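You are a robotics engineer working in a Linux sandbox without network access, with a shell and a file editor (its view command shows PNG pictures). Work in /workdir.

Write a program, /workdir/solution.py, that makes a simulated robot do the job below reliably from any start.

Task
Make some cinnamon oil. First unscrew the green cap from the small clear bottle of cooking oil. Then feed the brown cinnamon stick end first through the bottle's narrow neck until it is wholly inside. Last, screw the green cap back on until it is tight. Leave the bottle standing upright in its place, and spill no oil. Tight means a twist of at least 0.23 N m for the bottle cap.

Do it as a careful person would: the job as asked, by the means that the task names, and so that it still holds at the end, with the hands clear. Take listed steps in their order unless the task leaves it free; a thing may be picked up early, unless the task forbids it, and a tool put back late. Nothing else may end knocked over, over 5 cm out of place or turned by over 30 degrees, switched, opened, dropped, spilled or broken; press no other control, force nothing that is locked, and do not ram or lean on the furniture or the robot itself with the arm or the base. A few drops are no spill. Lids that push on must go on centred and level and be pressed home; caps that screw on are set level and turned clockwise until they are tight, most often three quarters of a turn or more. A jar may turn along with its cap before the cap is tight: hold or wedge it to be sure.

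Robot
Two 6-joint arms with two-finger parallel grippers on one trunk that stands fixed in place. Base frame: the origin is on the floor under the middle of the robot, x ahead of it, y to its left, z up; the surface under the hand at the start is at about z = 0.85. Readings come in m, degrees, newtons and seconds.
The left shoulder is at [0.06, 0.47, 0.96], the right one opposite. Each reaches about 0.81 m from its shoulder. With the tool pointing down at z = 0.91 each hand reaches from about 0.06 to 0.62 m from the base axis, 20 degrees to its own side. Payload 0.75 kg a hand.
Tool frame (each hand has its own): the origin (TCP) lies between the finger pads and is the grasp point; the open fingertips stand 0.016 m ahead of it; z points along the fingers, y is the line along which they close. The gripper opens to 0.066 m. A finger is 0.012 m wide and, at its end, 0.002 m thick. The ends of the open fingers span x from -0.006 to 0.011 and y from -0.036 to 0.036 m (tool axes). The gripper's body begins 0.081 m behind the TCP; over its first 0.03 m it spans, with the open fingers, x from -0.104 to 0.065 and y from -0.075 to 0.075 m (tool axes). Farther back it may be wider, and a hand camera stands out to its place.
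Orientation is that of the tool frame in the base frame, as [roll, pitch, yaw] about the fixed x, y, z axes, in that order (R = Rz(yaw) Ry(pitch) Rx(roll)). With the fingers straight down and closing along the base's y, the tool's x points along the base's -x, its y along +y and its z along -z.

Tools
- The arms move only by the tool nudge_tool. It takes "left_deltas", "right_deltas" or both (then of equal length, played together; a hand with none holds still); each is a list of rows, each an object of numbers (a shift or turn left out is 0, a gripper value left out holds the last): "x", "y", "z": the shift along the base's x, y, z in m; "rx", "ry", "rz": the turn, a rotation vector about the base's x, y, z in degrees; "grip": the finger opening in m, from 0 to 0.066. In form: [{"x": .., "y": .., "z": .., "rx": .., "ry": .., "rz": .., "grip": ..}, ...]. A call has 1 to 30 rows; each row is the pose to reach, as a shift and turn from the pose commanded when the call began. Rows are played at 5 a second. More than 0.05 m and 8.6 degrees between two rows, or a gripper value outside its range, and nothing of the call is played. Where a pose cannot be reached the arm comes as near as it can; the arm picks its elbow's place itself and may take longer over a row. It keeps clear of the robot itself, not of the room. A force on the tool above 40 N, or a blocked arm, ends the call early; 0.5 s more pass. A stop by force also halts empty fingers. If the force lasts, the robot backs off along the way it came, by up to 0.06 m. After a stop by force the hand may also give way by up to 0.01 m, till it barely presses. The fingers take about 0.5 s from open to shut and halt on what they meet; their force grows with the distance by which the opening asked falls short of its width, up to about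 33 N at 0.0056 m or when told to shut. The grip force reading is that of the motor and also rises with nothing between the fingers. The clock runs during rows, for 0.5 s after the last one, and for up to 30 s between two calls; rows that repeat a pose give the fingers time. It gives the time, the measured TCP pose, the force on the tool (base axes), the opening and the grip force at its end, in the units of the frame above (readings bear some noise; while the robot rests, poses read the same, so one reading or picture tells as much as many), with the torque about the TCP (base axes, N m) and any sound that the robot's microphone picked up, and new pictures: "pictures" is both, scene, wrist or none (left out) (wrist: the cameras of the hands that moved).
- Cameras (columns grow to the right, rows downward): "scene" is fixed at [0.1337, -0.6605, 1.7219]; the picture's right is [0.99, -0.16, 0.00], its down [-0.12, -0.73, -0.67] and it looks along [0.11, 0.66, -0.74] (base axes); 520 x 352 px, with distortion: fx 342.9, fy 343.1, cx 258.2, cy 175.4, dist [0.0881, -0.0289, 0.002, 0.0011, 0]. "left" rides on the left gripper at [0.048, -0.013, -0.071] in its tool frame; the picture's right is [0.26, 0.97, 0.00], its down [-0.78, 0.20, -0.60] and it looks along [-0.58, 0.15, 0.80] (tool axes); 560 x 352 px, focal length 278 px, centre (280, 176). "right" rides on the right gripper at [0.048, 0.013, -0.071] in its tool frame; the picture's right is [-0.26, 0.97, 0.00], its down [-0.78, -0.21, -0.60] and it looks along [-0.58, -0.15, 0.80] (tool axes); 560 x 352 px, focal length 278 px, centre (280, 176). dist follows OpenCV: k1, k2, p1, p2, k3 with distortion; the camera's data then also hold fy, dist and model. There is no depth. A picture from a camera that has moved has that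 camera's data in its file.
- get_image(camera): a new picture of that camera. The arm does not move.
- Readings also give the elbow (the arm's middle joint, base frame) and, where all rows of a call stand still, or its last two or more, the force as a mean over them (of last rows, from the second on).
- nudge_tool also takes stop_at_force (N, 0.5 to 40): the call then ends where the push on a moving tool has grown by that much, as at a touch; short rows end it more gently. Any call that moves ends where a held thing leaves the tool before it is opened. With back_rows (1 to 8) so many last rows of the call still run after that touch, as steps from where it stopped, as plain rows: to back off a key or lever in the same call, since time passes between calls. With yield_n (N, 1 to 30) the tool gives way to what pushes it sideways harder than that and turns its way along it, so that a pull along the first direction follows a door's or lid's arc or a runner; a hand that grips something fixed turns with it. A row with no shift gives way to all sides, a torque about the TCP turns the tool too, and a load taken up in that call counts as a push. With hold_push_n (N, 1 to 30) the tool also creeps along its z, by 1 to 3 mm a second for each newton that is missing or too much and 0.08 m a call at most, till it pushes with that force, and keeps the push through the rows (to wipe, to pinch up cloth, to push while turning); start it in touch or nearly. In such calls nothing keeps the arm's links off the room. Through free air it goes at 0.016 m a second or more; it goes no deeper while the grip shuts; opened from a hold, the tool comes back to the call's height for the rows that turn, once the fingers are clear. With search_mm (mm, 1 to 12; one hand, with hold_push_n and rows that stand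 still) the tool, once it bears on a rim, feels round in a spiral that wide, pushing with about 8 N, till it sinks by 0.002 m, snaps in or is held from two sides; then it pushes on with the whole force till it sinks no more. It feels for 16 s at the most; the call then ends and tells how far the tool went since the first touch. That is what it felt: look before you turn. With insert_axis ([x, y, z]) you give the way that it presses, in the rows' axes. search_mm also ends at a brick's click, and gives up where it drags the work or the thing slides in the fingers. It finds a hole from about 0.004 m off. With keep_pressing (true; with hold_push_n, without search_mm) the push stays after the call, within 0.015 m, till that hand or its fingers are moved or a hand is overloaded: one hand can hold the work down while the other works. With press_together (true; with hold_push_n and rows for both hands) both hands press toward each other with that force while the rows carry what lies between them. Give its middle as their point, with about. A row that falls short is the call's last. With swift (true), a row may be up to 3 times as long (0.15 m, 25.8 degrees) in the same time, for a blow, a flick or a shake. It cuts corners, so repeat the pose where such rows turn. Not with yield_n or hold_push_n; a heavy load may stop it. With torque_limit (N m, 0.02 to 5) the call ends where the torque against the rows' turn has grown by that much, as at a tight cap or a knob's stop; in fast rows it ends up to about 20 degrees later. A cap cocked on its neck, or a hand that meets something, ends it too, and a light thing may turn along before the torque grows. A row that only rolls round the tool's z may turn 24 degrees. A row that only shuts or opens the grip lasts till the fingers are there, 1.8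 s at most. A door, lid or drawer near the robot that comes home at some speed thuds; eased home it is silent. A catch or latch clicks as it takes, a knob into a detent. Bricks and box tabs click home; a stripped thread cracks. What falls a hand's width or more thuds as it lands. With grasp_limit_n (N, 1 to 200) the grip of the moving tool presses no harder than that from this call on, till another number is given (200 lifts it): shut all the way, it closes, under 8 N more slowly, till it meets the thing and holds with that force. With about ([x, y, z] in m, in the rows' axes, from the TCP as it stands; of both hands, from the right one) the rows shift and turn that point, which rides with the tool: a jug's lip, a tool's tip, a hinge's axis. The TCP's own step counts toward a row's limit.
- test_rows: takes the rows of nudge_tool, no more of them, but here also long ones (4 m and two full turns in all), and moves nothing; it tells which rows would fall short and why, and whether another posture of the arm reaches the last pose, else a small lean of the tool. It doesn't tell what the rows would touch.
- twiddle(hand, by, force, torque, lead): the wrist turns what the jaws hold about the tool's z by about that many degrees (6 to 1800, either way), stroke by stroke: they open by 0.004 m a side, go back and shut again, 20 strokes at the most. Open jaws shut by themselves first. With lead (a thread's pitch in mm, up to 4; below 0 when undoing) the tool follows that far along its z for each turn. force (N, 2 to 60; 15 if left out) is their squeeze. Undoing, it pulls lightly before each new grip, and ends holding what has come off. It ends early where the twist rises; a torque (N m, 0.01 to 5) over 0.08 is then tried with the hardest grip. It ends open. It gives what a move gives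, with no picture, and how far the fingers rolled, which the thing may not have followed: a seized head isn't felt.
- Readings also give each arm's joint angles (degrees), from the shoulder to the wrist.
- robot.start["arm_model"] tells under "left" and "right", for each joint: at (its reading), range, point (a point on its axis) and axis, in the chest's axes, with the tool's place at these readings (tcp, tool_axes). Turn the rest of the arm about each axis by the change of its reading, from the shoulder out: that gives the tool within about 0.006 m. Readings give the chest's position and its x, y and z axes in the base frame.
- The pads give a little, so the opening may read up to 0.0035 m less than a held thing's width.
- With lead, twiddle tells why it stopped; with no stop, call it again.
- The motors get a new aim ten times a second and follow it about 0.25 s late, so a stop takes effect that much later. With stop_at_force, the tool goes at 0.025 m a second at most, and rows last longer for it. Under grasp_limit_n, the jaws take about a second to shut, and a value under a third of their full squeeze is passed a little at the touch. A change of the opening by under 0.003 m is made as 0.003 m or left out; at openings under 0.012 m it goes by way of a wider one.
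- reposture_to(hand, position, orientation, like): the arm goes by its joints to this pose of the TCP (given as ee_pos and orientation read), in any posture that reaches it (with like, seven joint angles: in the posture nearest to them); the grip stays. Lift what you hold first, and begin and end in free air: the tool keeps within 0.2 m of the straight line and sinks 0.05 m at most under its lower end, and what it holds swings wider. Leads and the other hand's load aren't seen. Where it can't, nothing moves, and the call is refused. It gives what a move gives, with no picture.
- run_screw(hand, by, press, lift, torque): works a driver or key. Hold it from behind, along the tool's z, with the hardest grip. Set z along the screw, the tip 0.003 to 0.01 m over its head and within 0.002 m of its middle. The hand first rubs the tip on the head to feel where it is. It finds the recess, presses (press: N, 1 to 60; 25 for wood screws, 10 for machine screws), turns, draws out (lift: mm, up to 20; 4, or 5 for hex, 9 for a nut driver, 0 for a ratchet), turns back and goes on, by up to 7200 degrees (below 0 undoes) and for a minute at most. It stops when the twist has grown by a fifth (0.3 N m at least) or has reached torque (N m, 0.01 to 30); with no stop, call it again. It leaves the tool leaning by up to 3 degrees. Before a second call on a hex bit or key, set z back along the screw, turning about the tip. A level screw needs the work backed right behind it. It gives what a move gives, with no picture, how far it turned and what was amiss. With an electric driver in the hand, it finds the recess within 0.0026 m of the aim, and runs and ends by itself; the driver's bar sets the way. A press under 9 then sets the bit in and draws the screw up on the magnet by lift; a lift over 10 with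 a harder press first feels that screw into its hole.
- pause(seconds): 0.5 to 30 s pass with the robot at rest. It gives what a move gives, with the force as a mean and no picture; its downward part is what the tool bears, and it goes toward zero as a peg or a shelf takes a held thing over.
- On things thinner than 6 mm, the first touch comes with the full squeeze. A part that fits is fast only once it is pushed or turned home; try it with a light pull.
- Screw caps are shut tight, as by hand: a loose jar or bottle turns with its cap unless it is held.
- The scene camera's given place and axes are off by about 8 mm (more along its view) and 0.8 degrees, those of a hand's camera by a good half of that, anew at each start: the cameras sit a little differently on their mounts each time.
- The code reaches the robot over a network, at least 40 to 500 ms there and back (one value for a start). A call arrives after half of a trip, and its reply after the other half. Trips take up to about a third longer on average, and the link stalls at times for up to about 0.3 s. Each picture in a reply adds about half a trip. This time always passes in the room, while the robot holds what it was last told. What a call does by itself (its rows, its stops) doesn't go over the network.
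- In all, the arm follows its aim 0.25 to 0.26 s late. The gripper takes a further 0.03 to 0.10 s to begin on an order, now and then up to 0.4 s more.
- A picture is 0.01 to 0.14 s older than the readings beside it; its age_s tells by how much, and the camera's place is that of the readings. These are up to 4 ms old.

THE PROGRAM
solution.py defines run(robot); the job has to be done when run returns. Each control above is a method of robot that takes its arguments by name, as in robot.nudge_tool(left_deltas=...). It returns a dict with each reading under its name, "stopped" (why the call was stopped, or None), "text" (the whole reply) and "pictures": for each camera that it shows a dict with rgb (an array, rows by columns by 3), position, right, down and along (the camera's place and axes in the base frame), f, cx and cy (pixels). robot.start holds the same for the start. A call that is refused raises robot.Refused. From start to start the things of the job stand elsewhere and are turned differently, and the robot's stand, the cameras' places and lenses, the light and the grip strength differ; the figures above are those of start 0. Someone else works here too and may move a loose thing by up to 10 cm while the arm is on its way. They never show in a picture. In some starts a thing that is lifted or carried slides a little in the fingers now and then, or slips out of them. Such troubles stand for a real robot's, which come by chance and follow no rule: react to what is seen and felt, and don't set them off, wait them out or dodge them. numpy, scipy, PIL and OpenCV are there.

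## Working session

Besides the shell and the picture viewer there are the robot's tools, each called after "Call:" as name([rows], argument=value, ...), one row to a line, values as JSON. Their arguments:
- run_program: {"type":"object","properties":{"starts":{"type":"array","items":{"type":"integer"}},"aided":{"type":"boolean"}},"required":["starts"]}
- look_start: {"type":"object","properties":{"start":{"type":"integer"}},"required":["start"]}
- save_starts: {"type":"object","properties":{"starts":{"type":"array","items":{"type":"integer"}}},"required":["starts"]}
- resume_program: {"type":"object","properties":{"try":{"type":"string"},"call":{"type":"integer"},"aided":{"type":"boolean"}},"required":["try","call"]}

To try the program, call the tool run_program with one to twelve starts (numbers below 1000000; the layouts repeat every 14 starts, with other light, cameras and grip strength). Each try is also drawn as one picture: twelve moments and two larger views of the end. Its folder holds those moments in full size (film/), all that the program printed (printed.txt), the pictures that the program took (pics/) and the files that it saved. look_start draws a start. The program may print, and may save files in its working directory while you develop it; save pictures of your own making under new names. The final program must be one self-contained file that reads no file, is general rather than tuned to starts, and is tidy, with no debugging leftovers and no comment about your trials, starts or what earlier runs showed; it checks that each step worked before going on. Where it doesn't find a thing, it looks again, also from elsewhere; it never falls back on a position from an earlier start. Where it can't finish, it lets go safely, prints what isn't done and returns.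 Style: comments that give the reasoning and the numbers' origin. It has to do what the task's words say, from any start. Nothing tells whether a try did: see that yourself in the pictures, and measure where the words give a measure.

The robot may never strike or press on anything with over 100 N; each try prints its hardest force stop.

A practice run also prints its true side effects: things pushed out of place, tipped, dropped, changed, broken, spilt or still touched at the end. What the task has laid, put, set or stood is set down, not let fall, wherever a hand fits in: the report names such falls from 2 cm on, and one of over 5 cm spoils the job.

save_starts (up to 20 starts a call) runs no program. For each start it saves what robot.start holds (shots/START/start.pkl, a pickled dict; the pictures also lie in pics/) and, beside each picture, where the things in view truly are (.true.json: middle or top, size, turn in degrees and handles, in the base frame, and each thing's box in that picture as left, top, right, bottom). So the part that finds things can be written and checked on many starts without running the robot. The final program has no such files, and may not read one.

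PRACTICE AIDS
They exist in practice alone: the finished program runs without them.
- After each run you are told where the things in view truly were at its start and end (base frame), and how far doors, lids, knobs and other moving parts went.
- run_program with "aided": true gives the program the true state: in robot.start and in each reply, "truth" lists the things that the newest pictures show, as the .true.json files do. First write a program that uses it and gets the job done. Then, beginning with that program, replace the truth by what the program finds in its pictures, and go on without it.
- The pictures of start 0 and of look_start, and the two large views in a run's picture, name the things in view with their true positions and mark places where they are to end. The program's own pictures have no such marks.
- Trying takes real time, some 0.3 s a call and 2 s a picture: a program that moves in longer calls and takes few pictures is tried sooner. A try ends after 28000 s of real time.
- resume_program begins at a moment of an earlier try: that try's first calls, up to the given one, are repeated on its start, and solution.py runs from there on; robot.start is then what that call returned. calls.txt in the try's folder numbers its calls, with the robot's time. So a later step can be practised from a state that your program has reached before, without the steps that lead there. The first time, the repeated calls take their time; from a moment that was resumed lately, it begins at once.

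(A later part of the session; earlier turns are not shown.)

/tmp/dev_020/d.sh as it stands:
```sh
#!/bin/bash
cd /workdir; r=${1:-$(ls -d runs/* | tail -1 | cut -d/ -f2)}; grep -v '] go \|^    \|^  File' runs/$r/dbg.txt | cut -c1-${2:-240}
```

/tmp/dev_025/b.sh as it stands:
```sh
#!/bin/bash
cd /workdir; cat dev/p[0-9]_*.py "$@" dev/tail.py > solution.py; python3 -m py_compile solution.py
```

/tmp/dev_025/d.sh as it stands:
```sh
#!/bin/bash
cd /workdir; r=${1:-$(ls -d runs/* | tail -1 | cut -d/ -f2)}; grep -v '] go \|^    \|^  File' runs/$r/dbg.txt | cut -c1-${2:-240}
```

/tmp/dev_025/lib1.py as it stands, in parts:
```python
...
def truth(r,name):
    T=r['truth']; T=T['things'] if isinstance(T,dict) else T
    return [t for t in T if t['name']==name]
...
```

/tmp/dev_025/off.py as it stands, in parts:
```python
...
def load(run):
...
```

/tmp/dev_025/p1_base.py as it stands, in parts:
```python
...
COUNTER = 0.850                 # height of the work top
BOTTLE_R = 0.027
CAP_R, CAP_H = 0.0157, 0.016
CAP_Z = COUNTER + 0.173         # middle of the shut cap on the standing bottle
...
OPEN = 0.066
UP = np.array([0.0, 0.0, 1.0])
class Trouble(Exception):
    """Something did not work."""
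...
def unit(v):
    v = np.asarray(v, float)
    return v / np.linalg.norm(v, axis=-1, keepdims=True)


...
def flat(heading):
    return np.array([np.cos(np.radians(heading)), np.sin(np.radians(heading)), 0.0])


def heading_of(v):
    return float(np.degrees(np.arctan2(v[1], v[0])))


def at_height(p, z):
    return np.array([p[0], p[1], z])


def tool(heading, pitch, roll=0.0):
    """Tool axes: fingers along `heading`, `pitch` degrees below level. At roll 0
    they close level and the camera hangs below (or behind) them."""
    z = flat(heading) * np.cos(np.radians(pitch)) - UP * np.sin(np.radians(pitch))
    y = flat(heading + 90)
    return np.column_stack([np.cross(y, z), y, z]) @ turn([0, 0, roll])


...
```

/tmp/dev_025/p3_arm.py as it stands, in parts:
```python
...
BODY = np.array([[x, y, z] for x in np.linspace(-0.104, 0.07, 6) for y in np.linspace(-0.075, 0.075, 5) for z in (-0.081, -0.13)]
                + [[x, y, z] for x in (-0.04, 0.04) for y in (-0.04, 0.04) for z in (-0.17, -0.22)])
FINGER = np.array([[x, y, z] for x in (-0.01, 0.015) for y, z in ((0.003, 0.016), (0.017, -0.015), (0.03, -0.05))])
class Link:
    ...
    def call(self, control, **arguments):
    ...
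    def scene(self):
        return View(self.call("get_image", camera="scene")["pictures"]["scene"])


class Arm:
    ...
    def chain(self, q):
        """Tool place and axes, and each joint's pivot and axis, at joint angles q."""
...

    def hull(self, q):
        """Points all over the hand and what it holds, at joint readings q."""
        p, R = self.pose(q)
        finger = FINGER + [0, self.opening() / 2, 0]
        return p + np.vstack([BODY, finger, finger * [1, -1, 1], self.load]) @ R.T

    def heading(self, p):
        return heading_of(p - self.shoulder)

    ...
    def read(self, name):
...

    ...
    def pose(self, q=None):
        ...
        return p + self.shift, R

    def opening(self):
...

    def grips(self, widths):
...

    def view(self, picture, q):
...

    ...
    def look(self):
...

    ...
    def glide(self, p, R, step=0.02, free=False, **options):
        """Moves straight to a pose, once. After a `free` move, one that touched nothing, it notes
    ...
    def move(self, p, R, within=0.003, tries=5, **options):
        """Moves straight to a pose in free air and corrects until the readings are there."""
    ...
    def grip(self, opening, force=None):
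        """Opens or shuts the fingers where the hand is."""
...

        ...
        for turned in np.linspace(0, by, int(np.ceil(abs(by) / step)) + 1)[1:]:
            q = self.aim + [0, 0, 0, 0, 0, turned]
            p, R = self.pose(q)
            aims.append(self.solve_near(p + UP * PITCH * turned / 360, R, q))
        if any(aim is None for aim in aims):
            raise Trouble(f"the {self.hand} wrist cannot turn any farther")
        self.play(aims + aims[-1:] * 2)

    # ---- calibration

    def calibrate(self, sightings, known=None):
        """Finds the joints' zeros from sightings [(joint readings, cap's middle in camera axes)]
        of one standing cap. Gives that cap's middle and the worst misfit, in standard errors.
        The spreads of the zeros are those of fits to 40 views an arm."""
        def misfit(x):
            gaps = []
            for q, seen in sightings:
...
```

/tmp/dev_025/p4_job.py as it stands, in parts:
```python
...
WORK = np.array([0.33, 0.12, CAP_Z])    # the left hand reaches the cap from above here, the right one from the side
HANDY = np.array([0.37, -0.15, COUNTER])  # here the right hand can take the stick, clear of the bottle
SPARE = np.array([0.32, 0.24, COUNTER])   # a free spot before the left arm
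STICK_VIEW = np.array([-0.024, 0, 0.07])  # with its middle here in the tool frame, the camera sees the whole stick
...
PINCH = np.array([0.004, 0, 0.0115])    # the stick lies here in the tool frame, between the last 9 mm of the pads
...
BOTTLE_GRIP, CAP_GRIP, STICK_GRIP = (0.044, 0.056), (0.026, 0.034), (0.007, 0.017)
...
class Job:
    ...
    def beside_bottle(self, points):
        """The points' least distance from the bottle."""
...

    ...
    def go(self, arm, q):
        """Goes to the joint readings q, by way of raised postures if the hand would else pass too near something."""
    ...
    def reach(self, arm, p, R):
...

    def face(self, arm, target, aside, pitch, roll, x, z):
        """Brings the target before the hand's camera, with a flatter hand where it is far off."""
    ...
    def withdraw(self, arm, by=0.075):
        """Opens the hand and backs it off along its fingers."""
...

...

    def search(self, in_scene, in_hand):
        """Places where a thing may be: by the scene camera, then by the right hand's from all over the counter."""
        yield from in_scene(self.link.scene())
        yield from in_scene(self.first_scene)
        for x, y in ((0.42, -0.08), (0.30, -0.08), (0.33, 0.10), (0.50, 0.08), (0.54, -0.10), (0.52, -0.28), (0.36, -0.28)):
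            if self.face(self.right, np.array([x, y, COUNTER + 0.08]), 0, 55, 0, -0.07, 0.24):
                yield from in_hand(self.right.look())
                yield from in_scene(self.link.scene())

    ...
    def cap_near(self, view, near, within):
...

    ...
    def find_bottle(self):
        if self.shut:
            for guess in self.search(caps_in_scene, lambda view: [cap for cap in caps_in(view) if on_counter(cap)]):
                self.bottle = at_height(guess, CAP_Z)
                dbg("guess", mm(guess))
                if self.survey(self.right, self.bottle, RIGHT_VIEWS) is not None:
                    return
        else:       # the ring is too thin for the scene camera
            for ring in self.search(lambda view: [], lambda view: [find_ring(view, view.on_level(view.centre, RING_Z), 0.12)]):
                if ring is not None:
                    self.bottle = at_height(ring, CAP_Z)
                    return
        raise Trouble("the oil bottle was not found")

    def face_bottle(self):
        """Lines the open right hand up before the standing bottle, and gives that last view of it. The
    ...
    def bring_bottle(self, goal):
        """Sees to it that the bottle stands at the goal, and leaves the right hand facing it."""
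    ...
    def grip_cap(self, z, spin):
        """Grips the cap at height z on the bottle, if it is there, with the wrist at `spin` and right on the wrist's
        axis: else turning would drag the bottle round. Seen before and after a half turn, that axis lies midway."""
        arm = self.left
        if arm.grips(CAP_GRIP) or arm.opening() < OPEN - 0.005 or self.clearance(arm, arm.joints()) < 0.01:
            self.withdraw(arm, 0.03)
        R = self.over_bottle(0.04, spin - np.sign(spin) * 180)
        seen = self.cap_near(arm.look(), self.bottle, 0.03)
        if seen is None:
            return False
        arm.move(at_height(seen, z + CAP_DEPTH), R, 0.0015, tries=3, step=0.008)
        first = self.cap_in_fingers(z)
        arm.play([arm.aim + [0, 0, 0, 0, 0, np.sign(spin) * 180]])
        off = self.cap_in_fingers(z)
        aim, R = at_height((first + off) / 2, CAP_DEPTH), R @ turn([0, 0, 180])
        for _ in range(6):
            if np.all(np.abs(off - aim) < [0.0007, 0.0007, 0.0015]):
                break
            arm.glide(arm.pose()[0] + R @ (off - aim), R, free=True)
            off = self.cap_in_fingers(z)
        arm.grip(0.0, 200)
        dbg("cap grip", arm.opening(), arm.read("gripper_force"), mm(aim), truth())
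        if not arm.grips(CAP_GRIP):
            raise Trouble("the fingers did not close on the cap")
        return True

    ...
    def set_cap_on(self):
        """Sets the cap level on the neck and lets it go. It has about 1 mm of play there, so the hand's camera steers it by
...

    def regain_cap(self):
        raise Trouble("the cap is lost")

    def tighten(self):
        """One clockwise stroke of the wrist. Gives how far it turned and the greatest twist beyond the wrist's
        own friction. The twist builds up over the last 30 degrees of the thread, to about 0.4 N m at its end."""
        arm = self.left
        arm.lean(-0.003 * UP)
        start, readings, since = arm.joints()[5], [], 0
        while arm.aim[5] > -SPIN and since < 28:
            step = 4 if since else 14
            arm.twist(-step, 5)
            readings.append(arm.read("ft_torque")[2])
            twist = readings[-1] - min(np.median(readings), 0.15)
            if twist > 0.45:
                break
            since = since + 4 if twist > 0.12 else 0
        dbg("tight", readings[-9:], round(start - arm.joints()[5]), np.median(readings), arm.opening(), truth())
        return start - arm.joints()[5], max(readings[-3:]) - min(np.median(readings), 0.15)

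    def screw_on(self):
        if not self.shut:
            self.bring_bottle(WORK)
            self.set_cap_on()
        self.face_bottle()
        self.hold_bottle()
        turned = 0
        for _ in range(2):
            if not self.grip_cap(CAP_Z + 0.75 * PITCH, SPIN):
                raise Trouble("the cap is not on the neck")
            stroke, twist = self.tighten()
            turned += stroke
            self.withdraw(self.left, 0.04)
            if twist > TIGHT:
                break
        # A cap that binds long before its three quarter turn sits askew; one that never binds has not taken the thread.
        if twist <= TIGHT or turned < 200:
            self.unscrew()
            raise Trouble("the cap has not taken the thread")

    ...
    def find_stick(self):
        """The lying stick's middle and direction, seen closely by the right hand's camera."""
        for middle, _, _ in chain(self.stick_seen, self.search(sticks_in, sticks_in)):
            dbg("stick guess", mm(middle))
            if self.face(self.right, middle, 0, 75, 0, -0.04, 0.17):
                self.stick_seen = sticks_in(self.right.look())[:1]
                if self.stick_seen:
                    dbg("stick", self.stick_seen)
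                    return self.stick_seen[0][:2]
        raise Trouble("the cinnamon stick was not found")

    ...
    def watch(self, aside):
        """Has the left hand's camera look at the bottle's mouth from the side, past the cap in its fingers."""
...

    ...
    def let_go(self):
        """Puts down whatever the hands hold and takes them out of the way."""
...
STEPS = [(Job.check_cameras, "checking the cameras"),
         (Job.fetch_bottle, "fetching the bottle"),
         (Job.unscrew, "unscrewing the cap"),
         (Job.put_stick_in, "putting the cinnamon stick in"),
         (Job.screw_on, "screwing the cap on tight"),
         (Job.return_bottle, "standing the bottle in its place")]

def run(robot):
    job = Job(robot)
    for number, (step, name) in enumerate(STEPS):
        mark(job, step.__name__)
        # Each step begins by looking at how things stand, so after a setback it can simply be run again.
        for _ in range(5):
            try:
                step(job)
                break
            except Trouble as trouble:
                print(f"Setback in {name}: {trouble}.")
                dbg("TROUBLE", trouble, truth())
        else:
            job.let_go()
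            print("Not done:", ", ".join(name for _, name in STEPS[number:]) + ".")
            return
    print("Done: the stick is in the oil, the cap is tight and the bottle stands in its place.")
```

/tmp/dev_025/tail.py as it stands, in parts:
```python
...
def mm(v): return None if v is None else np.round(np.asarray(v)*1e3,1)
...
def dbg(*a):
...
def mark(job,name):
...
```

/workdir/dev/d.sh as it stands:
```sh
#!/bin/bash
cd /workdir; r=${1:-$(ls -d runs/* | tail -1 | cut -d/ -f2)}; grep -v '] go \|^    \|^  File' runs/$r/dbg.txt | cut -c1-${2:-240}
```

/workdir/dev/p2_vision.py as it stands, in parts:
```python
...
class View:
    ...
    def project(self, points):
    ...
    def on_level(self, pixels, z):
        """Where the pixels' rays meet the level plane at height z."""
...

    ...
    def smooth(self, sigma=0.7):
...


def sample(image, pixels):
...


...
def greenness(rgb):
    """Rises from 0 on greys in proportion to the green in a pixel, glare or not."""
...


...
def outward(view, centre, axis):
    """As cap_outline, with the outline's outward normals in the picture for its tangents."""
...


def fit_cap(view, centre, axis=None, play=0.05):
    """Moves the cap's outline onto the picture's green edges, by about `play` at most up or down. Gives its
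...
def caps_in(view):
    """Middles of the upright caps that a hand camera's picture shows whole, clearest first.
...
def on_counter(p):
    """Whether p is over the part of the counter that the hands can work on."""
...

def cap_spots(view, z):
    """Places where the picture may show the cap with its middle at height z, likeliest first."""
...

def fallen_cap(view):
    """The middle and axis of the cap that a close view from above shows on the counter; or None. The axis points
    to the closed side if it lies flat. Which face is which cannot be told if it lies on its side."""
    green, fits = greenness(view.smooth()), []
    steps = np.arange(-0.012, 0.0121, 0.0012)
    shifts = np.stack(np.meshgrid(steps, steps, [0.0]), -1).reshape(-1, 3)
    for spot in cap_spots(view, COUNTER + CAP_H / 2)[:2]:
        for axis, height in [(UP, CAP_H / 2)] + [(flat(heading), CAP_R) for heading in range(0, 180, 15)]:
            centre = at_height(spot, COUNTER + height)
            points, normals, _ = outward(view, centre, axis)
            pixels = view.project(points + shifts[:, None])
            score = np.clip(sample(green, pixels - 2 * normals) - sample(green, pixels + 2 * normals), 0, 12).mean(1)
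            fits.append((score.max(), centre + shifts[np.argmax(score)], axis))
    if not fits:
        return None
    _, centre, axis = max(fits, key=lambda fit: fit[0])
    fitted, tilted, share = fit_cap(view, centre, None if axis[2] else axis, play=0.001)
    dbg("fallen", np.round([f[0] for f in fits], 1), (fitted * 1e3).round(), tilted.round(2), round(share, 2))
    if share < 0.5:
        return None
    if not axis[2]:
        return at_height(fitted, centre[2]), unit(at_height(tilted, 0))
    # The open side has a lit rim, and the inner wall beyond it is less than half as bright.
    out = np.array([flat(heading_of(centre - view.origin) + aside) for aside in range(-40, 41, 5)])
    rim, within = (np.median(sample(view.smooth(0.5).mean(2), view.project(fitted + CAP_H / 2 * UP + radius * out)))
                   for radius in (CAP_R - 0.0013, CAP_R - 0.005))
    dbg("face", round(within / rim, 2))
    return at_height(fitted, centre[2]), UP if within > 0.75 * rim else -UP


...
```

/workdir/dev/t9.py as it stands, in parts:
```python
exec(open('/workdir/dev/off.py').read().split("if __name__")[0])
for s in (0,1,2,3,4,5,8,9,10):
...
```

```bash
cd /workdir; cat > dev/sub.py <<'E'
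def sub(p,*pairs):
    p='/workdir/dev/'+p; s=open(p).read()
    for a,b in pairs:
        if isinstance(a,tuple): i=s.index(a[0]); a=s[i:s.index(a[1],i)]
        assert s.count(a)==1,(p,a,s.count(a)); s=s.replace(a,b)
    open(p,'w').write(s)
E
python3 - <<'E'
import sys; sys.path.insert(0,'/workdir/dev')
from sub import sub
sub('p1_base.py',("BOTTLE_R = 0.027","STAND = 0.833                   # and of the robot's stand, which adjoins it\nBOTTLE_R = 0.027"))
sub('p2_vision.py',
(("def fallen_cap(view):","    # The open side has a lit rim"),'''def fallen_cap(view):
    """The middle and axis of the fallen cap in a close, slanting view; or None. If it lies flat,
    the axis points to its closed side. If it lies on its side, that cannot be told."""
    green, fits = greenness(view.smooth()), []
    steps = np.arange(-0.018, 0.0181, 0.0012)
    shifts = np.stack(np.meshgrid(steps, steps, [0.0]), -1).reshape(-1, 3)
    rests = [(UP, COUNTER + CAP_H / 2), (UP, STAND + CAP_H / 2)] + [(flat(h), COUNTER + CAP_R) for h in range(0, 180, 15)]
    for spot in cap_spots(view, COUNTER + CAP_H / 2)[:2]:
        for axis, z in rests:
            centre = view.on_level(view.project(spot), z)
            points, normals, _ = outward(view, centre, axis)
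            pixels = view.project(points + shifts[:, None])
            score = np.clip(sample(green, pixels - 2 * normals) - sample(green, pixels + 2 * normals), 0, 12).mean(1)
            fits.append((score.max(), centre + shifts[np.argmax(score)], axis))
    if not fits:
        return None
    _, centre, axis = max(fits, key=lambda fit: fit[0])
    fitted, tilted, share = fit_cap(view, centre, None if axis[2] else axis, play=0.002)
    dbg("fallen", np.round([f[0] for f in fits], 1), (fitted * 1e3).round(), tilted.round(2), round(share, 2))
    if share < 0.55:
        return None
    if not axis[2]:
        return fitted, unit(at_height(tilted, 0))
'''),
("return at_height(fitted, centre[2]), UP if within > 0.75 * rim else -UP","return fitted, UP if within > 0.7 * rim else -UP"))
sub('p4_job.py',
("SPARE = np.array([0.32, 0.24, COUNTER])","SPARE = np.array([0.38, 0.30, COUNTER])"),
(("    def search(self","    # ---- calibration"),'''    def search(self, arm, in_scene, in_hand):
        """Places where a thing may be: by the scene camera, then by the hand's from all over its half of the counter."""
        yield from in_scene(self.link.scene())
        yield from in_scene(self.first_scene)
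        for heading, distance in ((45, 0.33), (75, 0.33), (70, 0.55), (45, 0.55), (20, 0.5), (10, 0.3)):
            spot = at_height(arm.shoulder, COUNTER + 0.08) + distance * flat(-heading * np.sign(arm.shoulder[1]))
            if self.face(arm, spot, 0, 72, 0, -0.04, 0.24):
                yield from in_hand(arm.look())
                yield from in_scene(self.link.scene())

'''),
("self.search(caps_in_scene, lambda view: [cap for cap in caps_in(view) if on_counter(cap)]):",
 "self.search(self.right, lambda view: cap_spots(view, CAP_Z), lambda view: filter(on_counter, caps_in(view))):"),
("self.search(lambda view: [], lambda","self.search(self.right, lambda view: [], lambda"),
("self.search(sticks_in, sticks_in)","self.search(self.right, sticks_in, sticks_in)"),
('''        if not arm.grips(CAP_GRIP):
            self.regain_cap()
        upright''','''        upright'''),
(("    def regain_cap(self):","    def tighten"),'''    def find_cap(self):
        """The fallen cap's middle and axis, seen closely by the left hand's camera."""
        def spots(view):
            return cap_spots(view, COUNTER + CAP_H / 2)
        for guess in chain(spots(self.left.look()), self.search(self.left, spots, spots)):
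            dbg("cap guess", mm(guess), truth())
            if self.face(self.left, guess, 0, 55, 0, -0.015, 0.09):
                found = fallen_cap(self.left.look())
                if found is not None:
                    return found
        raise Trouble("the cap has fallen and was not found")

    def regain_cap(self):
        """Picks the fallen cap up. A hand over the counter can tip it by about a quarter turn at a time: from open side
        up onto its side, closed side outward; and from there onto its rim. The flattest slants keep the hand's body
        15 mm over the counter."""
        arm, outward_ = self.left, self.left.heading(SPARE)
        self.go(self.right, self.right.home)
        for _ in range(10):
            self.withdraw(arm, 0.04)
            cap, axis = self.find_cap()
            heading = arm.heading(cap)
            if axis[2]:
                R, tipped = (tool(heading, 90), None) if axis[2] > 0 else (tool(heading, 38), tool(outward_, 48, 180))
            else:
                R, tipped = tool(heading_of(axis * np.sign(axis @ flat(heading))), 90), tool(outward_, 40)
            pinch = PINCH if axis[2] < 0 else np.array([0.002, 0, 0.0095])
            p = cap - R @ pinch
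            if self.beside_bottle(p + arm.shape() @ R.T) < 0.02:
                self.go(arm, arm.home)
                self.bring_bottle(HANDY)
                self.go(self.right, self.right.home)
                continue
            self.reach(arm, p - 0.04 * R[:, 2], R)
            arm.move(p - 0.02 * R[:, 2], R, 0.0015, step=0.008)
            for _ in range(2):
                arm.glide(p, R, step=0.005)
            arm.grip(0.0, 200)
            dbg("cap pinch", axis, arm.opening(), mm(arm.pose()[0] - p), truth())
            if not arm.grips(CAP_GRIP):
                continue
            arm.move(p + 0.04 * UP, R, 0.005, step=0.008)
            if tipped is None:
                self.reach(arm, SPARE + 0.06 * UP, tool(outward_, 90))
                self.cap_depth = pinch[2]
                return
            p = SPARE + 0.019 * UP - tipped @ pinch      # half the cap's diagonal, and a millimetre
            self.reach(arm, p + 0.04 * UP, tipped)
            arm.move(p + 0.01 * UP, tipped, 0.002, step=0.008)
            arm.glide(p, tipped, step=0.004)
            dbg("cap tipped", truth())
        raise Trouble("the fallen cap could not be picked up")

'''),
('''        if not self.shut:
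            self.bring_bottle(WORK)
            self.set_cap_on()
''','''        if not self.shut and not self.left.grips(CAP_GRIP):
            # It has slipped from the fingers, perhaps onto the neck.
            self.shut = self.cap_near(self.face_bottle(), self.bottle, 0.02) is not None
            if not self.shut:
                self.regain_cap()
        if not self.shut:
            self.bring_bottle(WORK)
            self.set_cap_on()
'''),
(("def run(robot):","    print(\"Done:"),'''def attempt(job, step, name):
    """Each step begins by looking at how things stand, so after a setback it can simply be run again."""
    for _ in range(5):
        try:
            step(job)
            return True
        except Trouble as trouble:
            print(f"Setback in {name}: {trouble}.")
            dbg("TROUBLE", trouble, truth())
    return False


def run(robot):
    job, undone = Job(robot), []
    for number, (step, name) in enumerate(STEPS):
        mark(job, step.__name__)
        if attempt(job, step, name):
            continue
        if step is Job.put_stick_in:
            undone.append(name)     # the bottle is still to be shut and put back
            continue
        undone += [name for _, name in STEPS[number:]]
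        job.let_go()
        break
    if undone:
        print(f"Not done: {', '.join(undone)}.")
    else:
    '''))
sub('p3_arm.py',(("    def hull(self, q):","    def heading"),'''    def shape(self):
        """Points all over the hand and what it holds, in the tool frame."""
        finger = FINGER + [0, self.opening() / 2, 0]
        return np.vstack([BODY, finger, finger * [1, -1, 1], self.load])

    def hull(self, q):
        """The same points at joint readings q."""
        p, R = self.pose(q)
        return p + self.shape() @ R.T

'''))
E
cat > dev/x5.py <<'E'

def _drop(job):
    import random
    r=random.Random(int(abs(job.left.zero[3])*1e6))
    job.watch(r.choice((-25,25,0)))
    try: job.left.grip(OPEN); job.left.grip(0.0)
    except Trouble as t: dbg(t)
    job.link.call("pause",seconds=3); job.link.scene(); dbg("DROPPED",truth())
STEPS[3]=(_drop,'drop')
E
dev/b.sh dev/x5.py; tail -30 dev/p4_job.py
```

```text
def attempt(job, step, name):
    """Each step begins by looking at how things stand, so after a setback it can simply be run again."""
    for _ in range(5):
        try:
            step(job)
            return True
        except Trouble as trouble:
            print(f"Setback in {name}: {trouble}.")
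            dbg("TROUBLE", trouble, truth())
    return False


def run(robot):
    job, undone = Job(robot), []
    for number, (step, name) in enumerate(STEPS):
        mark(job, step.__name__)
        if attempt(job, step, name):
            continue
        if step is Job.put_stick_in:
            undone.append(name)     # the bottle is still to be shut and put back
            continue
        undone += [name for _, name in STEPS[number:]]
        job.let_go()
        break
    if undone:
        print(f"Not done: {', '.join(undone)}.")
    else:
        print("Done: the stick is in the oil, the cap is tight and the bottle stands in its place.")
```

Call:
run_program(starts=[0,1,2,4,5,9], aided=true)

```text
start 0: the program ran to its end; ended at 409 s after 256 calls; force stops 0; side effects: oil/cap on the floor; oil/cap was dropped, not set down; picture: runs/026_start0/film.png
truly, at the start (base frame, m): cooking oil bottle middle [0.305, 0.061, 0.939], turned -155.0 degrees; cinnamon stick middle [0.459, -0.028, 0.856], turned 14.0 degrees; saucepan lid middle [0.5, 0.717, 0.965], turned 90.0 degrees; teaspoon middle [0.54, -0.54, 0.857], turned 90.0 degrees; dahlia middle [0.66, 0.388, 0.952], turned -1.0 degrees; bottle cap middle [0.305, 0.061, 1.023], turned -155.0 degrees; bud vase middle [0.633, 0.4, 0.917], turned 0.0 degrees; saucepan middle [0.5, 0.8, 0.899], turned 90.0 degrees; bottle cap middle [0.569, 0.18, 0.961], turned 0.0 degrees
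truly, at the end (base frame, m): cooking oil bottle middle [0.304, 0.061, 0.939], turned -158.0 degrees; cinnamon stick middle [0.459, -0.028, 0.856], turned 14.0 degrees; saucepan lid middle [0.5, 0.717, 0.965], turned 90.0 degrees; teaspoon middle [0.54, -0.54, 0.857], turned 90.0 degrees; dahlia middle [0.66, 0.388, 0.952], turned -1.0 degrees; bud vase middle [0.633, 0.4, 0.917], turned 0.0 degrees; saucepan middle [0.5, 0.8, 0.899], turned 90.0 degrees; bottle cap middle [0.569, 0.18, 0.961], turned 0.0 degrees
Setback in screwing the cap on tight: the cap has fallen and was not found.
Setback in screwing the cap on tight: the cap has fallen and was not found.
Setback in screwing the cap on tight: the cap has fallen and was not found.
Setback in screwing the cap on tight: the cap has fallen and was not found.
Setback in screwing the cap on tight: the cap has fallen and was not found.
Not done: screwing the cap on tight, standing the bottle in its place.

start 1: the program ran to its end; ended at 359 s after 192 calls; force stops 1, the hardest at 40 N; side effects: none; picture: runs/026_start1/film.png
truly, at the start (base frame, m): cooking oil bottle middle [0.497, 0.099, 0.939], turned 145.0 degrees; cinnamon stick middle [0.477, -0.046, 0.856], turned 45.0 degrees; saucepan lid middle [0.5, 0.617, 0.965], turned 90.0 degrees; saucepan middle [0.5, 0.7, 0.899], turned 90.0 degrees; teaspoon middle [0.54, -0.64, 0.857], turned 90.0 degrees; bottle cap middle [0.497, 0.099, 1.023], turned 145.0 degrees; dahlia middle [0.66, 0.288, 0.952], turned -1.0 degrees
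truly, at the end (base frame, m): cooking oil bottle middle [0.494, 0.098, 0.939], turned 145.0 degrees; cinnamon stick middle [0.477, -0.046, 0.856], turned 45.0 degrees; saucepan lid middle [0.5, 0.617, 0.965], turned 90.0 degrees; bottle cap middle [0.38, 0.302, 0.858], turned 25.0 degrees; saucepan middle [0.5, 0.7, 0.899], turned 90.0 degrees; teaspoon middle [0.54, -0.64, 0.857], turned 90.0 degrees
Setback in screwing the cap on tight: stopped in row 7 (left hand): the force on the tool passed its limit at 40 N (the readings are from after the stop); the commanded pose is now the measured one.
Setback in screwing the cap on tight: the robot refused reposture_to: it found no way there; nothing moved.
Setback in screwing the cap on tight: the left hand cannot reach [0.341 0.111 1.058] on a straight way.
Setback in screwing the cap on tight: the cap is not seen in the left hand.
Setback in screwing the cap on tight: the cap is not seen in the left hand.
Not done: screwing the cap on tight, standing the bottle in its place.

start 2: the program ran to its end; ended at 406 s after 273 calls; force stops 0; side effects: oil/cap on the floor; oil/cap was dropped, not set down; picture: runs/026_start2/film.png
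truly, at the start (base frame, m): cooking oil bottle middle [0.498, -0.001, 0.939], turned -175.0 degrees; cinnamon stick middle [0.454, -0.162, 0.856], turned 49.0 degrees; saucepan lid middle [0.55, 0.717, 0.965], turned 90.0 degrees; teaspoon middle [0.59, -0.54, 0.857], turned 90.0 degrees
truly, at the end (base frame, m): cooking oil bottle middle [0.497, -0.003, 0.939], turned -178.0 degrees; cinnamon stick middle [0.454, -0.162, 0.856], turned 49.0 degrees; saucepan lid middle [0.55, 0.717, 0.965], turned 90.0 degrees; teaspoon middle [0.59, -0.54, 0.857], turned 90.0 degrees
Setback in screwing the cap on tight: the cap has fallen and was not found.
Setback in screwing the cap on tight: the cap has fallen and was not found.
Setback in screwing the cap on tight: the cap has fallen and was not found.
Setback in screwing the cap on tight: the cap has fallen and was not found.
Setback in screwing the cap on tight: the cap has fallen and was not found.
Not done: screwing the cap on tight, standing the bottle in its place.

start 4: the program ran to its end; ended at 390 s after 179 calls; force stops 0; side effects: none; picture: runs/026_start4/film.png
truly, at the start (base frame, m): cooking oil bottle middle [0.336, 0.114, 0.939], turned 50.0 degrees; cinnamon stick middle [0.466, -0.178, 0.856], turned 178.0 degrees; bottle cap middle [0.336, 0.114, 1.023], turned 50.0 degrees; bottle cap middle [0.56, 0.08, 0.961], turned 0.0 degrees; chilli sauce bottle middle [0.56, 0.08, 0.908], turned 0.0 degrees; teaspoon middle [0.59, -0.64, 0.857], turned 90.0 degrees
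truly, at the end (base frame, m): cooking oil bottle middle [0.337, 0.115, 0.939], turned 50.0 degrees; cinnamon stick middle [0.466, -0.178, 0.856], turned 178.0 degrees; bottle cap middle [0.295, 0.183, 0.866], turned -142.0 degrees; bottle cap middle [0.56, 0.08, 0.961], turned 0.0 degrees; chilli sauce bottle middle [0.56, 0.08, 0.908], turned 0.0 degrees; teaspoon middle [0.59, -0.64, 0.857], turned 90.0 degrees
Setback in screwing the cap on tight: the left hand cannot reach [0.286 0.192 1.257] on a straight way.
Setback in screwing the cap on tight: the left hand cannot reach [0.286 0.192 1.256] on a straight way.
Setback in screwing the cap on tight: the left hand cannot reach [0.286 0.191 1.256] on a straight way.
Setback in screwing the cap on tight: the left hand cannot reach [0.287 0.191 1.256] on a straight way.
Setback in screwing the cap on tight: the left hand cannot reach [0.287 0.191 1.256] on a straight way.
Not done: screwing the cap on tight, standing the bottle in its place.

start 5: the program ran to its end; ended at 376 s after 268 calls; force stops 0; side effects: oil/cap on the floor; picture: runs/026_start5/film.png
truly, at the start (base frame, m): cooking oil bottle middle [0.412, 0.045, 0.939], turned 116.0 degrees; cinnamon stick middle [0.524, -0.243, 0.856], turned 115.0 degrees; saucepan lid middle [0.55, 0.517, 0.965], turned 90.0 degrees; saucepan middle [0.55, 0.6, 0.899], turned 90.0 degrees
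truly, at the end (base frame, m): cooking oil bottle middle [0.411, 0.043, 0.939], turned 117.0 degrees; cinnamon stick middle [0.524, -0.243, 0.856], turned 115.0 degrees; saucepan lid middle [0.55, 0.517, 0.965], turned 90.0 degrees; saucepan middle [0.55, 0.6, 0.899], turned 90.0 degrees
Setback in screwing the cap on tight: the cap has fallen and was not found.
Setback in screwing the cap on tight: the cap has fallen and was not found.
Setback in screwing the cap on tight: the cap has fallen and was not found.
Setback in screwing the cap on tight: the cap has fallen and was not found.
Setback in screwing the cap on tight: the cap has fallen and was not found.
Not done: screwing the cap on tight, standing the bottle in its place.

start 9: the program ran to its end; ended at 303 s after 174 calls; force stops 0; side effects: none; picture: runs/026_start9/film.png
truly, at the start (base frame, m): cooking oil bottle middle [0.268, -0.03, 0.939], turned -31.0 degrees; cinnamon stick middle [0.455, -0.054, 0.856], turned 5.0 degrees; saucepan lid middle [0.5, 0.667, 0.965], turned 90.0 degrees; teaspoon middle [0.54, -0.59, 0.857], turned 90.0 degrees; saucepan middle [0.5, 0.75, 0.899], turned 90.0 degrees; dahlia middle [0.66, 0.338, 0.952], turned -1.0 degrees; bud vase middle [0.633, 0.35, 0.917], turned 0.0 degrees
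truly, at the end (base frame, m): cooking oil bottle middle [0.267, -0.031, 0.939], turned -31.0 degrees; cinnamon stick middle [0.455, -0.054, 0.856], turned 5.0 degrees; bottle cap middle [0.378, 0.313, 0.858], turned 170.0 degrees; teaspoon middle [0.54, -0.59, 0.857], turned 90.0 degrees; dahlia middle [0.66, 0.338, 0.952], turned -1.0 degrees
Setback in screwing the cap on tight: the robot refused reposture_to: it found no way there; nothing moved.
Setback in screwing the cap on tight: the left hand cannot reach [0.339 0.114 1.058] on a straight way.
Setback in screwing the cap on tight: the cap is not seen in the left hand.
Setback in screwing the cap on tight: the cap is not seen in the left hand.
Setback in screwing the cap on tight: the cap is not seen in the left hand.
Not done: screwing the cap on tight, standing the bottle in its place.
```

```bash
cd /workdir; for d in runs/026_*; do echo == $d; dev/d.sh ${d#runs/} 210 | sed -n '/DROPPED/,$p' | grep 'DROPPED\|fallen\|face\|cap pinch\|tipped\|TROUBLE\|tried\|tight\|Error' | sed 's/cin([^)]*)//' | head -16; done
```

```text
== runs/026_start0
[157 149s] DROPPED coo(329,126,939 y-155 t0) 
[214 194s] TROUBLE the cap has fallen and was not found coo(328,126,939 y-155 t0) 
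[263 233s] TROUBLE the cap has fallen and was not found coo(328,126,939 y-155 t0) 
[312 272s] TROUBLE the cap has fallen and was not found coo(328,126,939 y-155 t0) 
[361 310s] TROUBLE the cap has fallen and was not found coo(328,126,939 y-155 t0) 
[410 349s] TROUBLE the cap has fallen and was not found coo(328,126,939 y-155 t0) 
== runs/026_start1
[177 167s] DROPPED coo(344,119,939 y157 t1)  bot(324,408,858 y89 t180)
[199 190s] fallen [10.4  7.3  6.7  5.7  5.3  5.9  7.   6.   5.2  6.9  6.3  5.3  5.3  6.6] [320. 410. 857.] [0. 0. 1.] 0.94
[199 190s] face 0.28
[205 198s] TROUBLE stopped in row 7 (left hand): the force on the tool passed its limit at 40 N (the readings are from after the stop); the commanded pose is now the measured one coo(344,120,939 y157 t0) cin(47
[223 217s] fallen [9.9 7.1 6.1 5.1 5.6 6.2 5.9 5.8 6.4 7.2 5.4 4.9 6.3 6.3] [311. 390. 856.] [0. 0. 1.] 0.95
[223 217s] face 0.29
[234 229s] cap pinch [-0. -0. -1.] 0.0 [-0.  -0.3  2.3] coo(344,120,939 y157 t0)  bot(354,377,858 y33 t180)
[245 238s] fallen [10.7  6.9  6.1  5.1  6.2  6.9  5.5  5.5  6.8  7.   5.8  5.3  6.4  6.5] [341. 361. 857.] [0. 0. 1.] 0.96
[245 238s] face 0.34
[256 250s] cap pinch [-0. -0. -1.] 0.03 [ 0.3 -0.8  1.3] coo(344,120,939 y157 t0)  bot(350,356,858 y31 t180)
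[260 256s] TROUBLE the robot refused reposture_to: it found no way there; nothing moved coo(344,120,939 y157 t0)  bot(366,317,903 y-57 t110)
[273 272s] TROUBLE the left hand cannot reach [0.341 0.111 1.058] on a straight way coo(344,120,939 y157 t0)  bot(347,122,1075 y-178 t128)
[282 277s] TROUBLE the cap is not seen in the left hand coo(344,120,939 y157 t0)  bot(346,121,1074 y-178 t128)
[291 283s] TROUBLE the cap is not seen in the left hand coo(344,120,939 y157 t0)  bot(345,122,1072 y-179 t128)
== runs/026_start2
[199 170s] DROPPED coo(326,125,939 y-159 t1) 
[250 205s] TROUBLE the cap has fallen and was not found coo(325,124,939 y-159 t0) 
[295 238s] TROUBLE the cap has fallen and was not found coo(325,124,939 y-159 t0) 
[340 270s] TROUBLE the cap has fallen and was not found coo(325,124,939 y-159 t0) 
[387 304s] TROUBLE the cap has fallen and was not found coo(325,124,939 y-159 t0) 
[434 337s] TROUBLE the cap has fallen and was not found coo(325,124,939 y-159 t0) 
== runs/026_start4
[122 134s] DROPPED coo(335,113,939 y50 t0)  bot(295,183,866 y-142 t90)
[144 159s] fallen [ 6.6  4.1  9.3  7.4  5.8  4.6  6.5  7.5  8.4  9.  10.1 10.4  9.4  8.8] [289. 183. 867.] [-0.64  0.74  0.21] 0.9
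[229 243s] TROUBLE the left hand cannot reach [0.286 0.192 1.257] on a straight way coo(375,-151,939 y31 t0)  bot(295,183,866 y-142 t90)
[240 260s] TROUBLE the left hand cannot reach [0.286 0.192 1.256] on a straight way coo(375,-151,939 y31 t0)  bot(295,183,866 y-142 t90)
[251 277s] TROUBLE the left hand cannot reach [0.286 0.191 1.256] on a straight way coo(375,-151,939 y31 t0)  bot(295,183,866 y-142 t90)
[262 294s] TROUBLE the left hand cannot reach [0.287 0.191 1.256] on a straight way coo(375,-151,939 y31 t0)  bot(295,183,866 y-142 t90)
[273 311s] TROUBLE the left hand cannot reach [0.287 0.191 1.256] on a straight way coo(375,-151,939 y31 t0)  bot(295,183,866 y-142 t90)
== runs/026_start5
[180 150s] DROPPED coo(327,127,939 y127 t1) 
[203 170s] fallen [2.7 2.7 2.3 2.8 3.5 4.7 3.9 2.9 2.4 2.3 2.2 2.8 2.4 2.2] [435.  42. 866.] [ 0.67  0.74 -0.02] 0.4
[233 184s] TROUBLE the cap has fallen and was not found coo(327,128,939 y127 t0) 
[254 204s] fallen [2.7 3.1 2.2 2.6 3.5 5.2 4.4 3.1 2.5 2.3 2.3 2.8 2.2 2.2] [431.  49. 866.] [ 0.67  0.74 -0.03] 0.42
[284 219s] TROUBLE the cap has fallen and was not found coo(327,128,939 y127 t0) 
[305 239s] fallen [2.5 2.6 2.5 2.6 3.5 4.7 3.9 2.7 2.2 2.5 2.5 2.7 2.5 2.5] [448.  32. 866.] [ 0.66  0.75 -0.02] 0.43
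[335 254s] TROUBLE the cap has fallen and was not found coo(327,128,939 y127 t0) 
[354 272s] fallen [2.7 2.7 2.5 2.5 3.  4.8 3.9 2.6 2.2 2.4 2.3 2.8 2.5 2.5] [415.  61. 866.] [ 0.67  0.74 -0.02] 0.41
[384 287s] TROUBLE the cap has fallen and was not found coo(327,128,939 y127 t0) 
[407 308s] fallen [2.8 2.8 2.3 2.6 3.4 5.  4.3 2.9 2.5 2.2 2.1 2.8 2.3 2.2] [434.  46. 866.] [ 0.64  0.77 -0.01] 0.42
[437 323s] TROUBLE the cap has fallen and was not found coo(327,128,939 y127 t0) 
== runs/026_start9
[181 158s] DROPPED coo(341,118,939 y-31 t0) bot(298,162,858 y-175 t180)
[205 180s] fallen [9.2 6.4 5.9 6.9 5.4 5.4 5.3 7.  5.4 5.  6.3 6.5 5.9 4.8] [292. 167. 859.] [-0.  0.  1.] 0.92
[205 180s] face 0.28
[214 190s] cap pinch [-0. -0. -1.] 0.0302 [ 0.7 -1.2 -0.4] coo(341,119,939 y-31 t0)  bot(298,162,858 y-175 t180)
[219 197s] TROUBLE the robot refused reposture_to: it found no way there; nothing moved coo(341,119,939 y-31 t0)  bot(351,232,903 y111 t110)
[229 210s] TROUBLE the left hand cannot reach [0.339 0.114 1.058] on a straight way coo(341,119,939 y-31 t0) bot(345,118,1068 y6 t129)
[240 217s] TROUBLE the cap is not seen in the left hand coo(341,119,939 y-31 t0) bot(345,117,1074 y6 t129)
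[251 223s] TROUBLE the cap is not seen in the left hand coo(341,119,939 y-31 t0) bot(345,116,1073 y6 t129)
[258 227s] TROUBLE the cap is not seen in the left hand coo(341,119,939 y-31 t0) bot(344,118,1073 y6 t129)
```

```bash
cd /workdir; sed -n '/^\[199 /,/^\[260 /p' runs/026_start1/dbg.txt | grep -v 'fallen' | cut -c1-190; python3 - <<'E'
import pickle
L=pickle.load(open('/workdir/runs/026_start1/log.pkl','rb'))
for i in range(199,207):
    n,k,r=L[i]
    if n!='keep': print(i,n,r['left_ee_pos'],r['left_orientation'],r['left_force'],r['left_joint angles'])
E
```

```text
[199 190s] face 0.28
[199 190s] go left [ 22. -38. 175.  34. -13. -33.] 1 room 0.017
[202 194s] go fine left [1.5 0.6 3.2] 0.9 [ -1.7  12.9  -1.1 -21.9  -9.5  21.5] [-0.35 -0.62  0.03 -0.48 -0.24  0.22]
[204 196s] go fine left [-0.2 -1.1  0.7] 0.5 [ 0.4  0.6 -0.   0.5  0.2 -0.2] [ 0.17 -0.2   0.01 -0.31  0.05  0.05]
[205 198s] STOPPED nudge_tool stopped in row 7 (left hand): the force on the tool passed its limit at 40 N (the readings are from after the stop); the commanded pose is now the mea
[205 198s] TROUBLE stopped in row 7 (left hand): the force on the tool passed its limit at 40 N (the readings are from after the stop); the commanded pose is now the measured one coo(344,120
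[205 198s] go right [ 65.  30. 111.  -2. -47.   0.] 2 room 0.025
[210 204s] ring [0.3364 0.1247 1.0122] 0.94
[210 204s] before bottle [ 336.4  124.7 1012.2] moved 1.0 coo(344,120,939 y157 t0) cin(477,-46,856 y45 t0) bot(324,408,858 y89 t180)
[210 204s] go right [ -0. -19.  91.  -0. 109.  -0.] 2 room 0.025
[216 213s] go fine left [ 1.4 -0.5  1.8] 0.7 [  3.  -23.5   2.9  38.   17.9 -36.9] [ 0.2   0.06 -0.01 -1.89 -0.64  2.07]
[219 214s] cap guess [305.1 411.7 858. ] coo(344,120,939 y157 t0) cin(477,-46,856 y45 t0) bot(324,408,858 y89 t180)
[219 214s] go left [ 22. -56. 163. -12.  36.  12.] 1 room 0.019
[223 217s] face 0.29
[223 217s] go left [ 27. -38. 175.  36. -14. -35.] 1 room 0.016
[226 221s] go fine left [ 1.1 -0.   2.5] 0.9 [ -1.8  13.4  -1.1 -22.4 -10.2  22.1] [ 0.51 -0.68 -0.2   2.45  0.33 -1.34]
[228 223s] go fine left [1.  0.4 0.8] 0.2 [-0.5  0.7  0.2 -2.4 -0.3  1.3] [-0.63 -0.07 -0.12 -1.44  0.15  1.01]
[230 225s] go fine left [-1.2 -0.5  2. ] 0.6 [-0.6 11.  -1.8 -5.1 -8.8  5. ] [-0.16 -0.83  0.32 -0.94  0.08  0.65]
[232 227s] go fine left [-0.4 -0.4  2. ] 0.7 [ 0.2  0.8 -0.3  0.9 -0.1 -0.7] [-0.2  -0.57  0.26 -0.89 -0.23  0.77]
[234 229s] cap pinch [-0. -0. -1.] 0.0 [-0.  -0.3  2.3] coo(344,120,939 y157 t0) cin(477,-46,856 y45 t0) bot(354,377,858 y33 t180)
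[238 234s] go fine left [0.5 0.5 0.1] 0.1 [  2.9 -23.8   3.2  29.4  18.7 -28.4] [-0.66  0.11  0.01 -3.04  0.11  2.54]
[241 235s] cap guess [335.6 381.3 858. ] coo(344,120,939 y157 t0) cin(477,-46,856 y45 t0) bot(354,377,858 y33 t180)
[241 235s] go left [ 24. -42. 159. -11.  26.  10.] 1 room 0.018
[245 238s] face 0.34
[245 238s] go left [ 28. -24. 169.  12. -19. -13.] 1 room 0.017
[248 242s] go fine left [ 0.2 -0.1  2.5] 0.6 [-1.1  9.5 -1.7 -6.6 -7.1  6.1] [ 0.31 -0.68  0.04  1.19  0.14 -0.66]
[250 244s] go fine left [0.1 0.2 0.3] 0.2 [-0.3  0.7 -0.  -1.2 -0.1  0.7] [-0.17 -0.08  0.01 -0.39  0.04  0.39]
[252 246s] go fine left [-0.6 -0.9  1.2] 0.4 [-0.4  8.  -2.3 -2.4 -5.5  2.1] [-0.08 -0.39  0.08 -0.82  0.16  0.75]
[254 248s] go fine left [ 0.3 -0.6  1.4] 0.4 [ 0.1  0.4 -0.1  0.8 -0.2 -0.7] [-0.26 -0.24  0.01 -1.03 -0.04  0.87]
[256 250s] cap pinch [-0. -0. -1.] 0.03 [ 0.3 -0.8  1.3] coo(344,120,939 y157 t0) cin(477,-46,856 y45 t0) bot(350,356,858 y31 t180)
[258 252s] go fine left [0.2 0.1 1. ] 0.4 [  0.4 -13.6  -2.6  10.2  16.1 -10.2] [-0.37 -0.29 -0.09 -1.77  0.43  1.08]
[258 252s] go left [  31.  -12.  144.  -24.    3. -159.] 1 room 0.027
[258 252s] split
[259 254s] split
[260 256s] TROUBLE the robot refused reposture_to: it found no way there; nothing moved coo(344,120,939 y157 t0) cin(477,-46,856 y45 t0) bot(366,317,903 y-57 t110)
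200 reposture_to [0.2838, 0.4063, 0.9023] [172.6, 55.0, 157.8] [-1.0, 5.6, 9.0] [22.3, -38.1, 0.0, 174.4, 33.6, -13.5, -32.9]
201 nudge_tool [0.2981, 0.3989, 0.8899] [174.4, 55.3, 158.3] [-4.8, 2.7, 9.8] [20.2, -25.8, 0.0, 173.3, 11.2, -23.2, -11.2]
203 nudge_tool [0.2965, 0.3971, 0.8872] [174.4, 54.6, 157.8] [-3.0, -0.2, 0.9] [20.7, -25.4, 0.0, 173.3, 11.4, -22.9, -11.4]
205 nudge_tool [0.3086, 0.3924, 0.8745] [176.0, 54.2, 159.2] [-3.0, -2.6, -2.7] [19.8, -15.9, 0.0, 171.6, 6.4, -30.0, -6.2]
206 reposture_to [0.3085, 0.3925, 0.8746] [176.1, 54.2, 159.3] [-2.2, -2.0, -2.6] [19.8, -16.0, 0.0, 171.6, 6.4, -30.0, -6.1]
```

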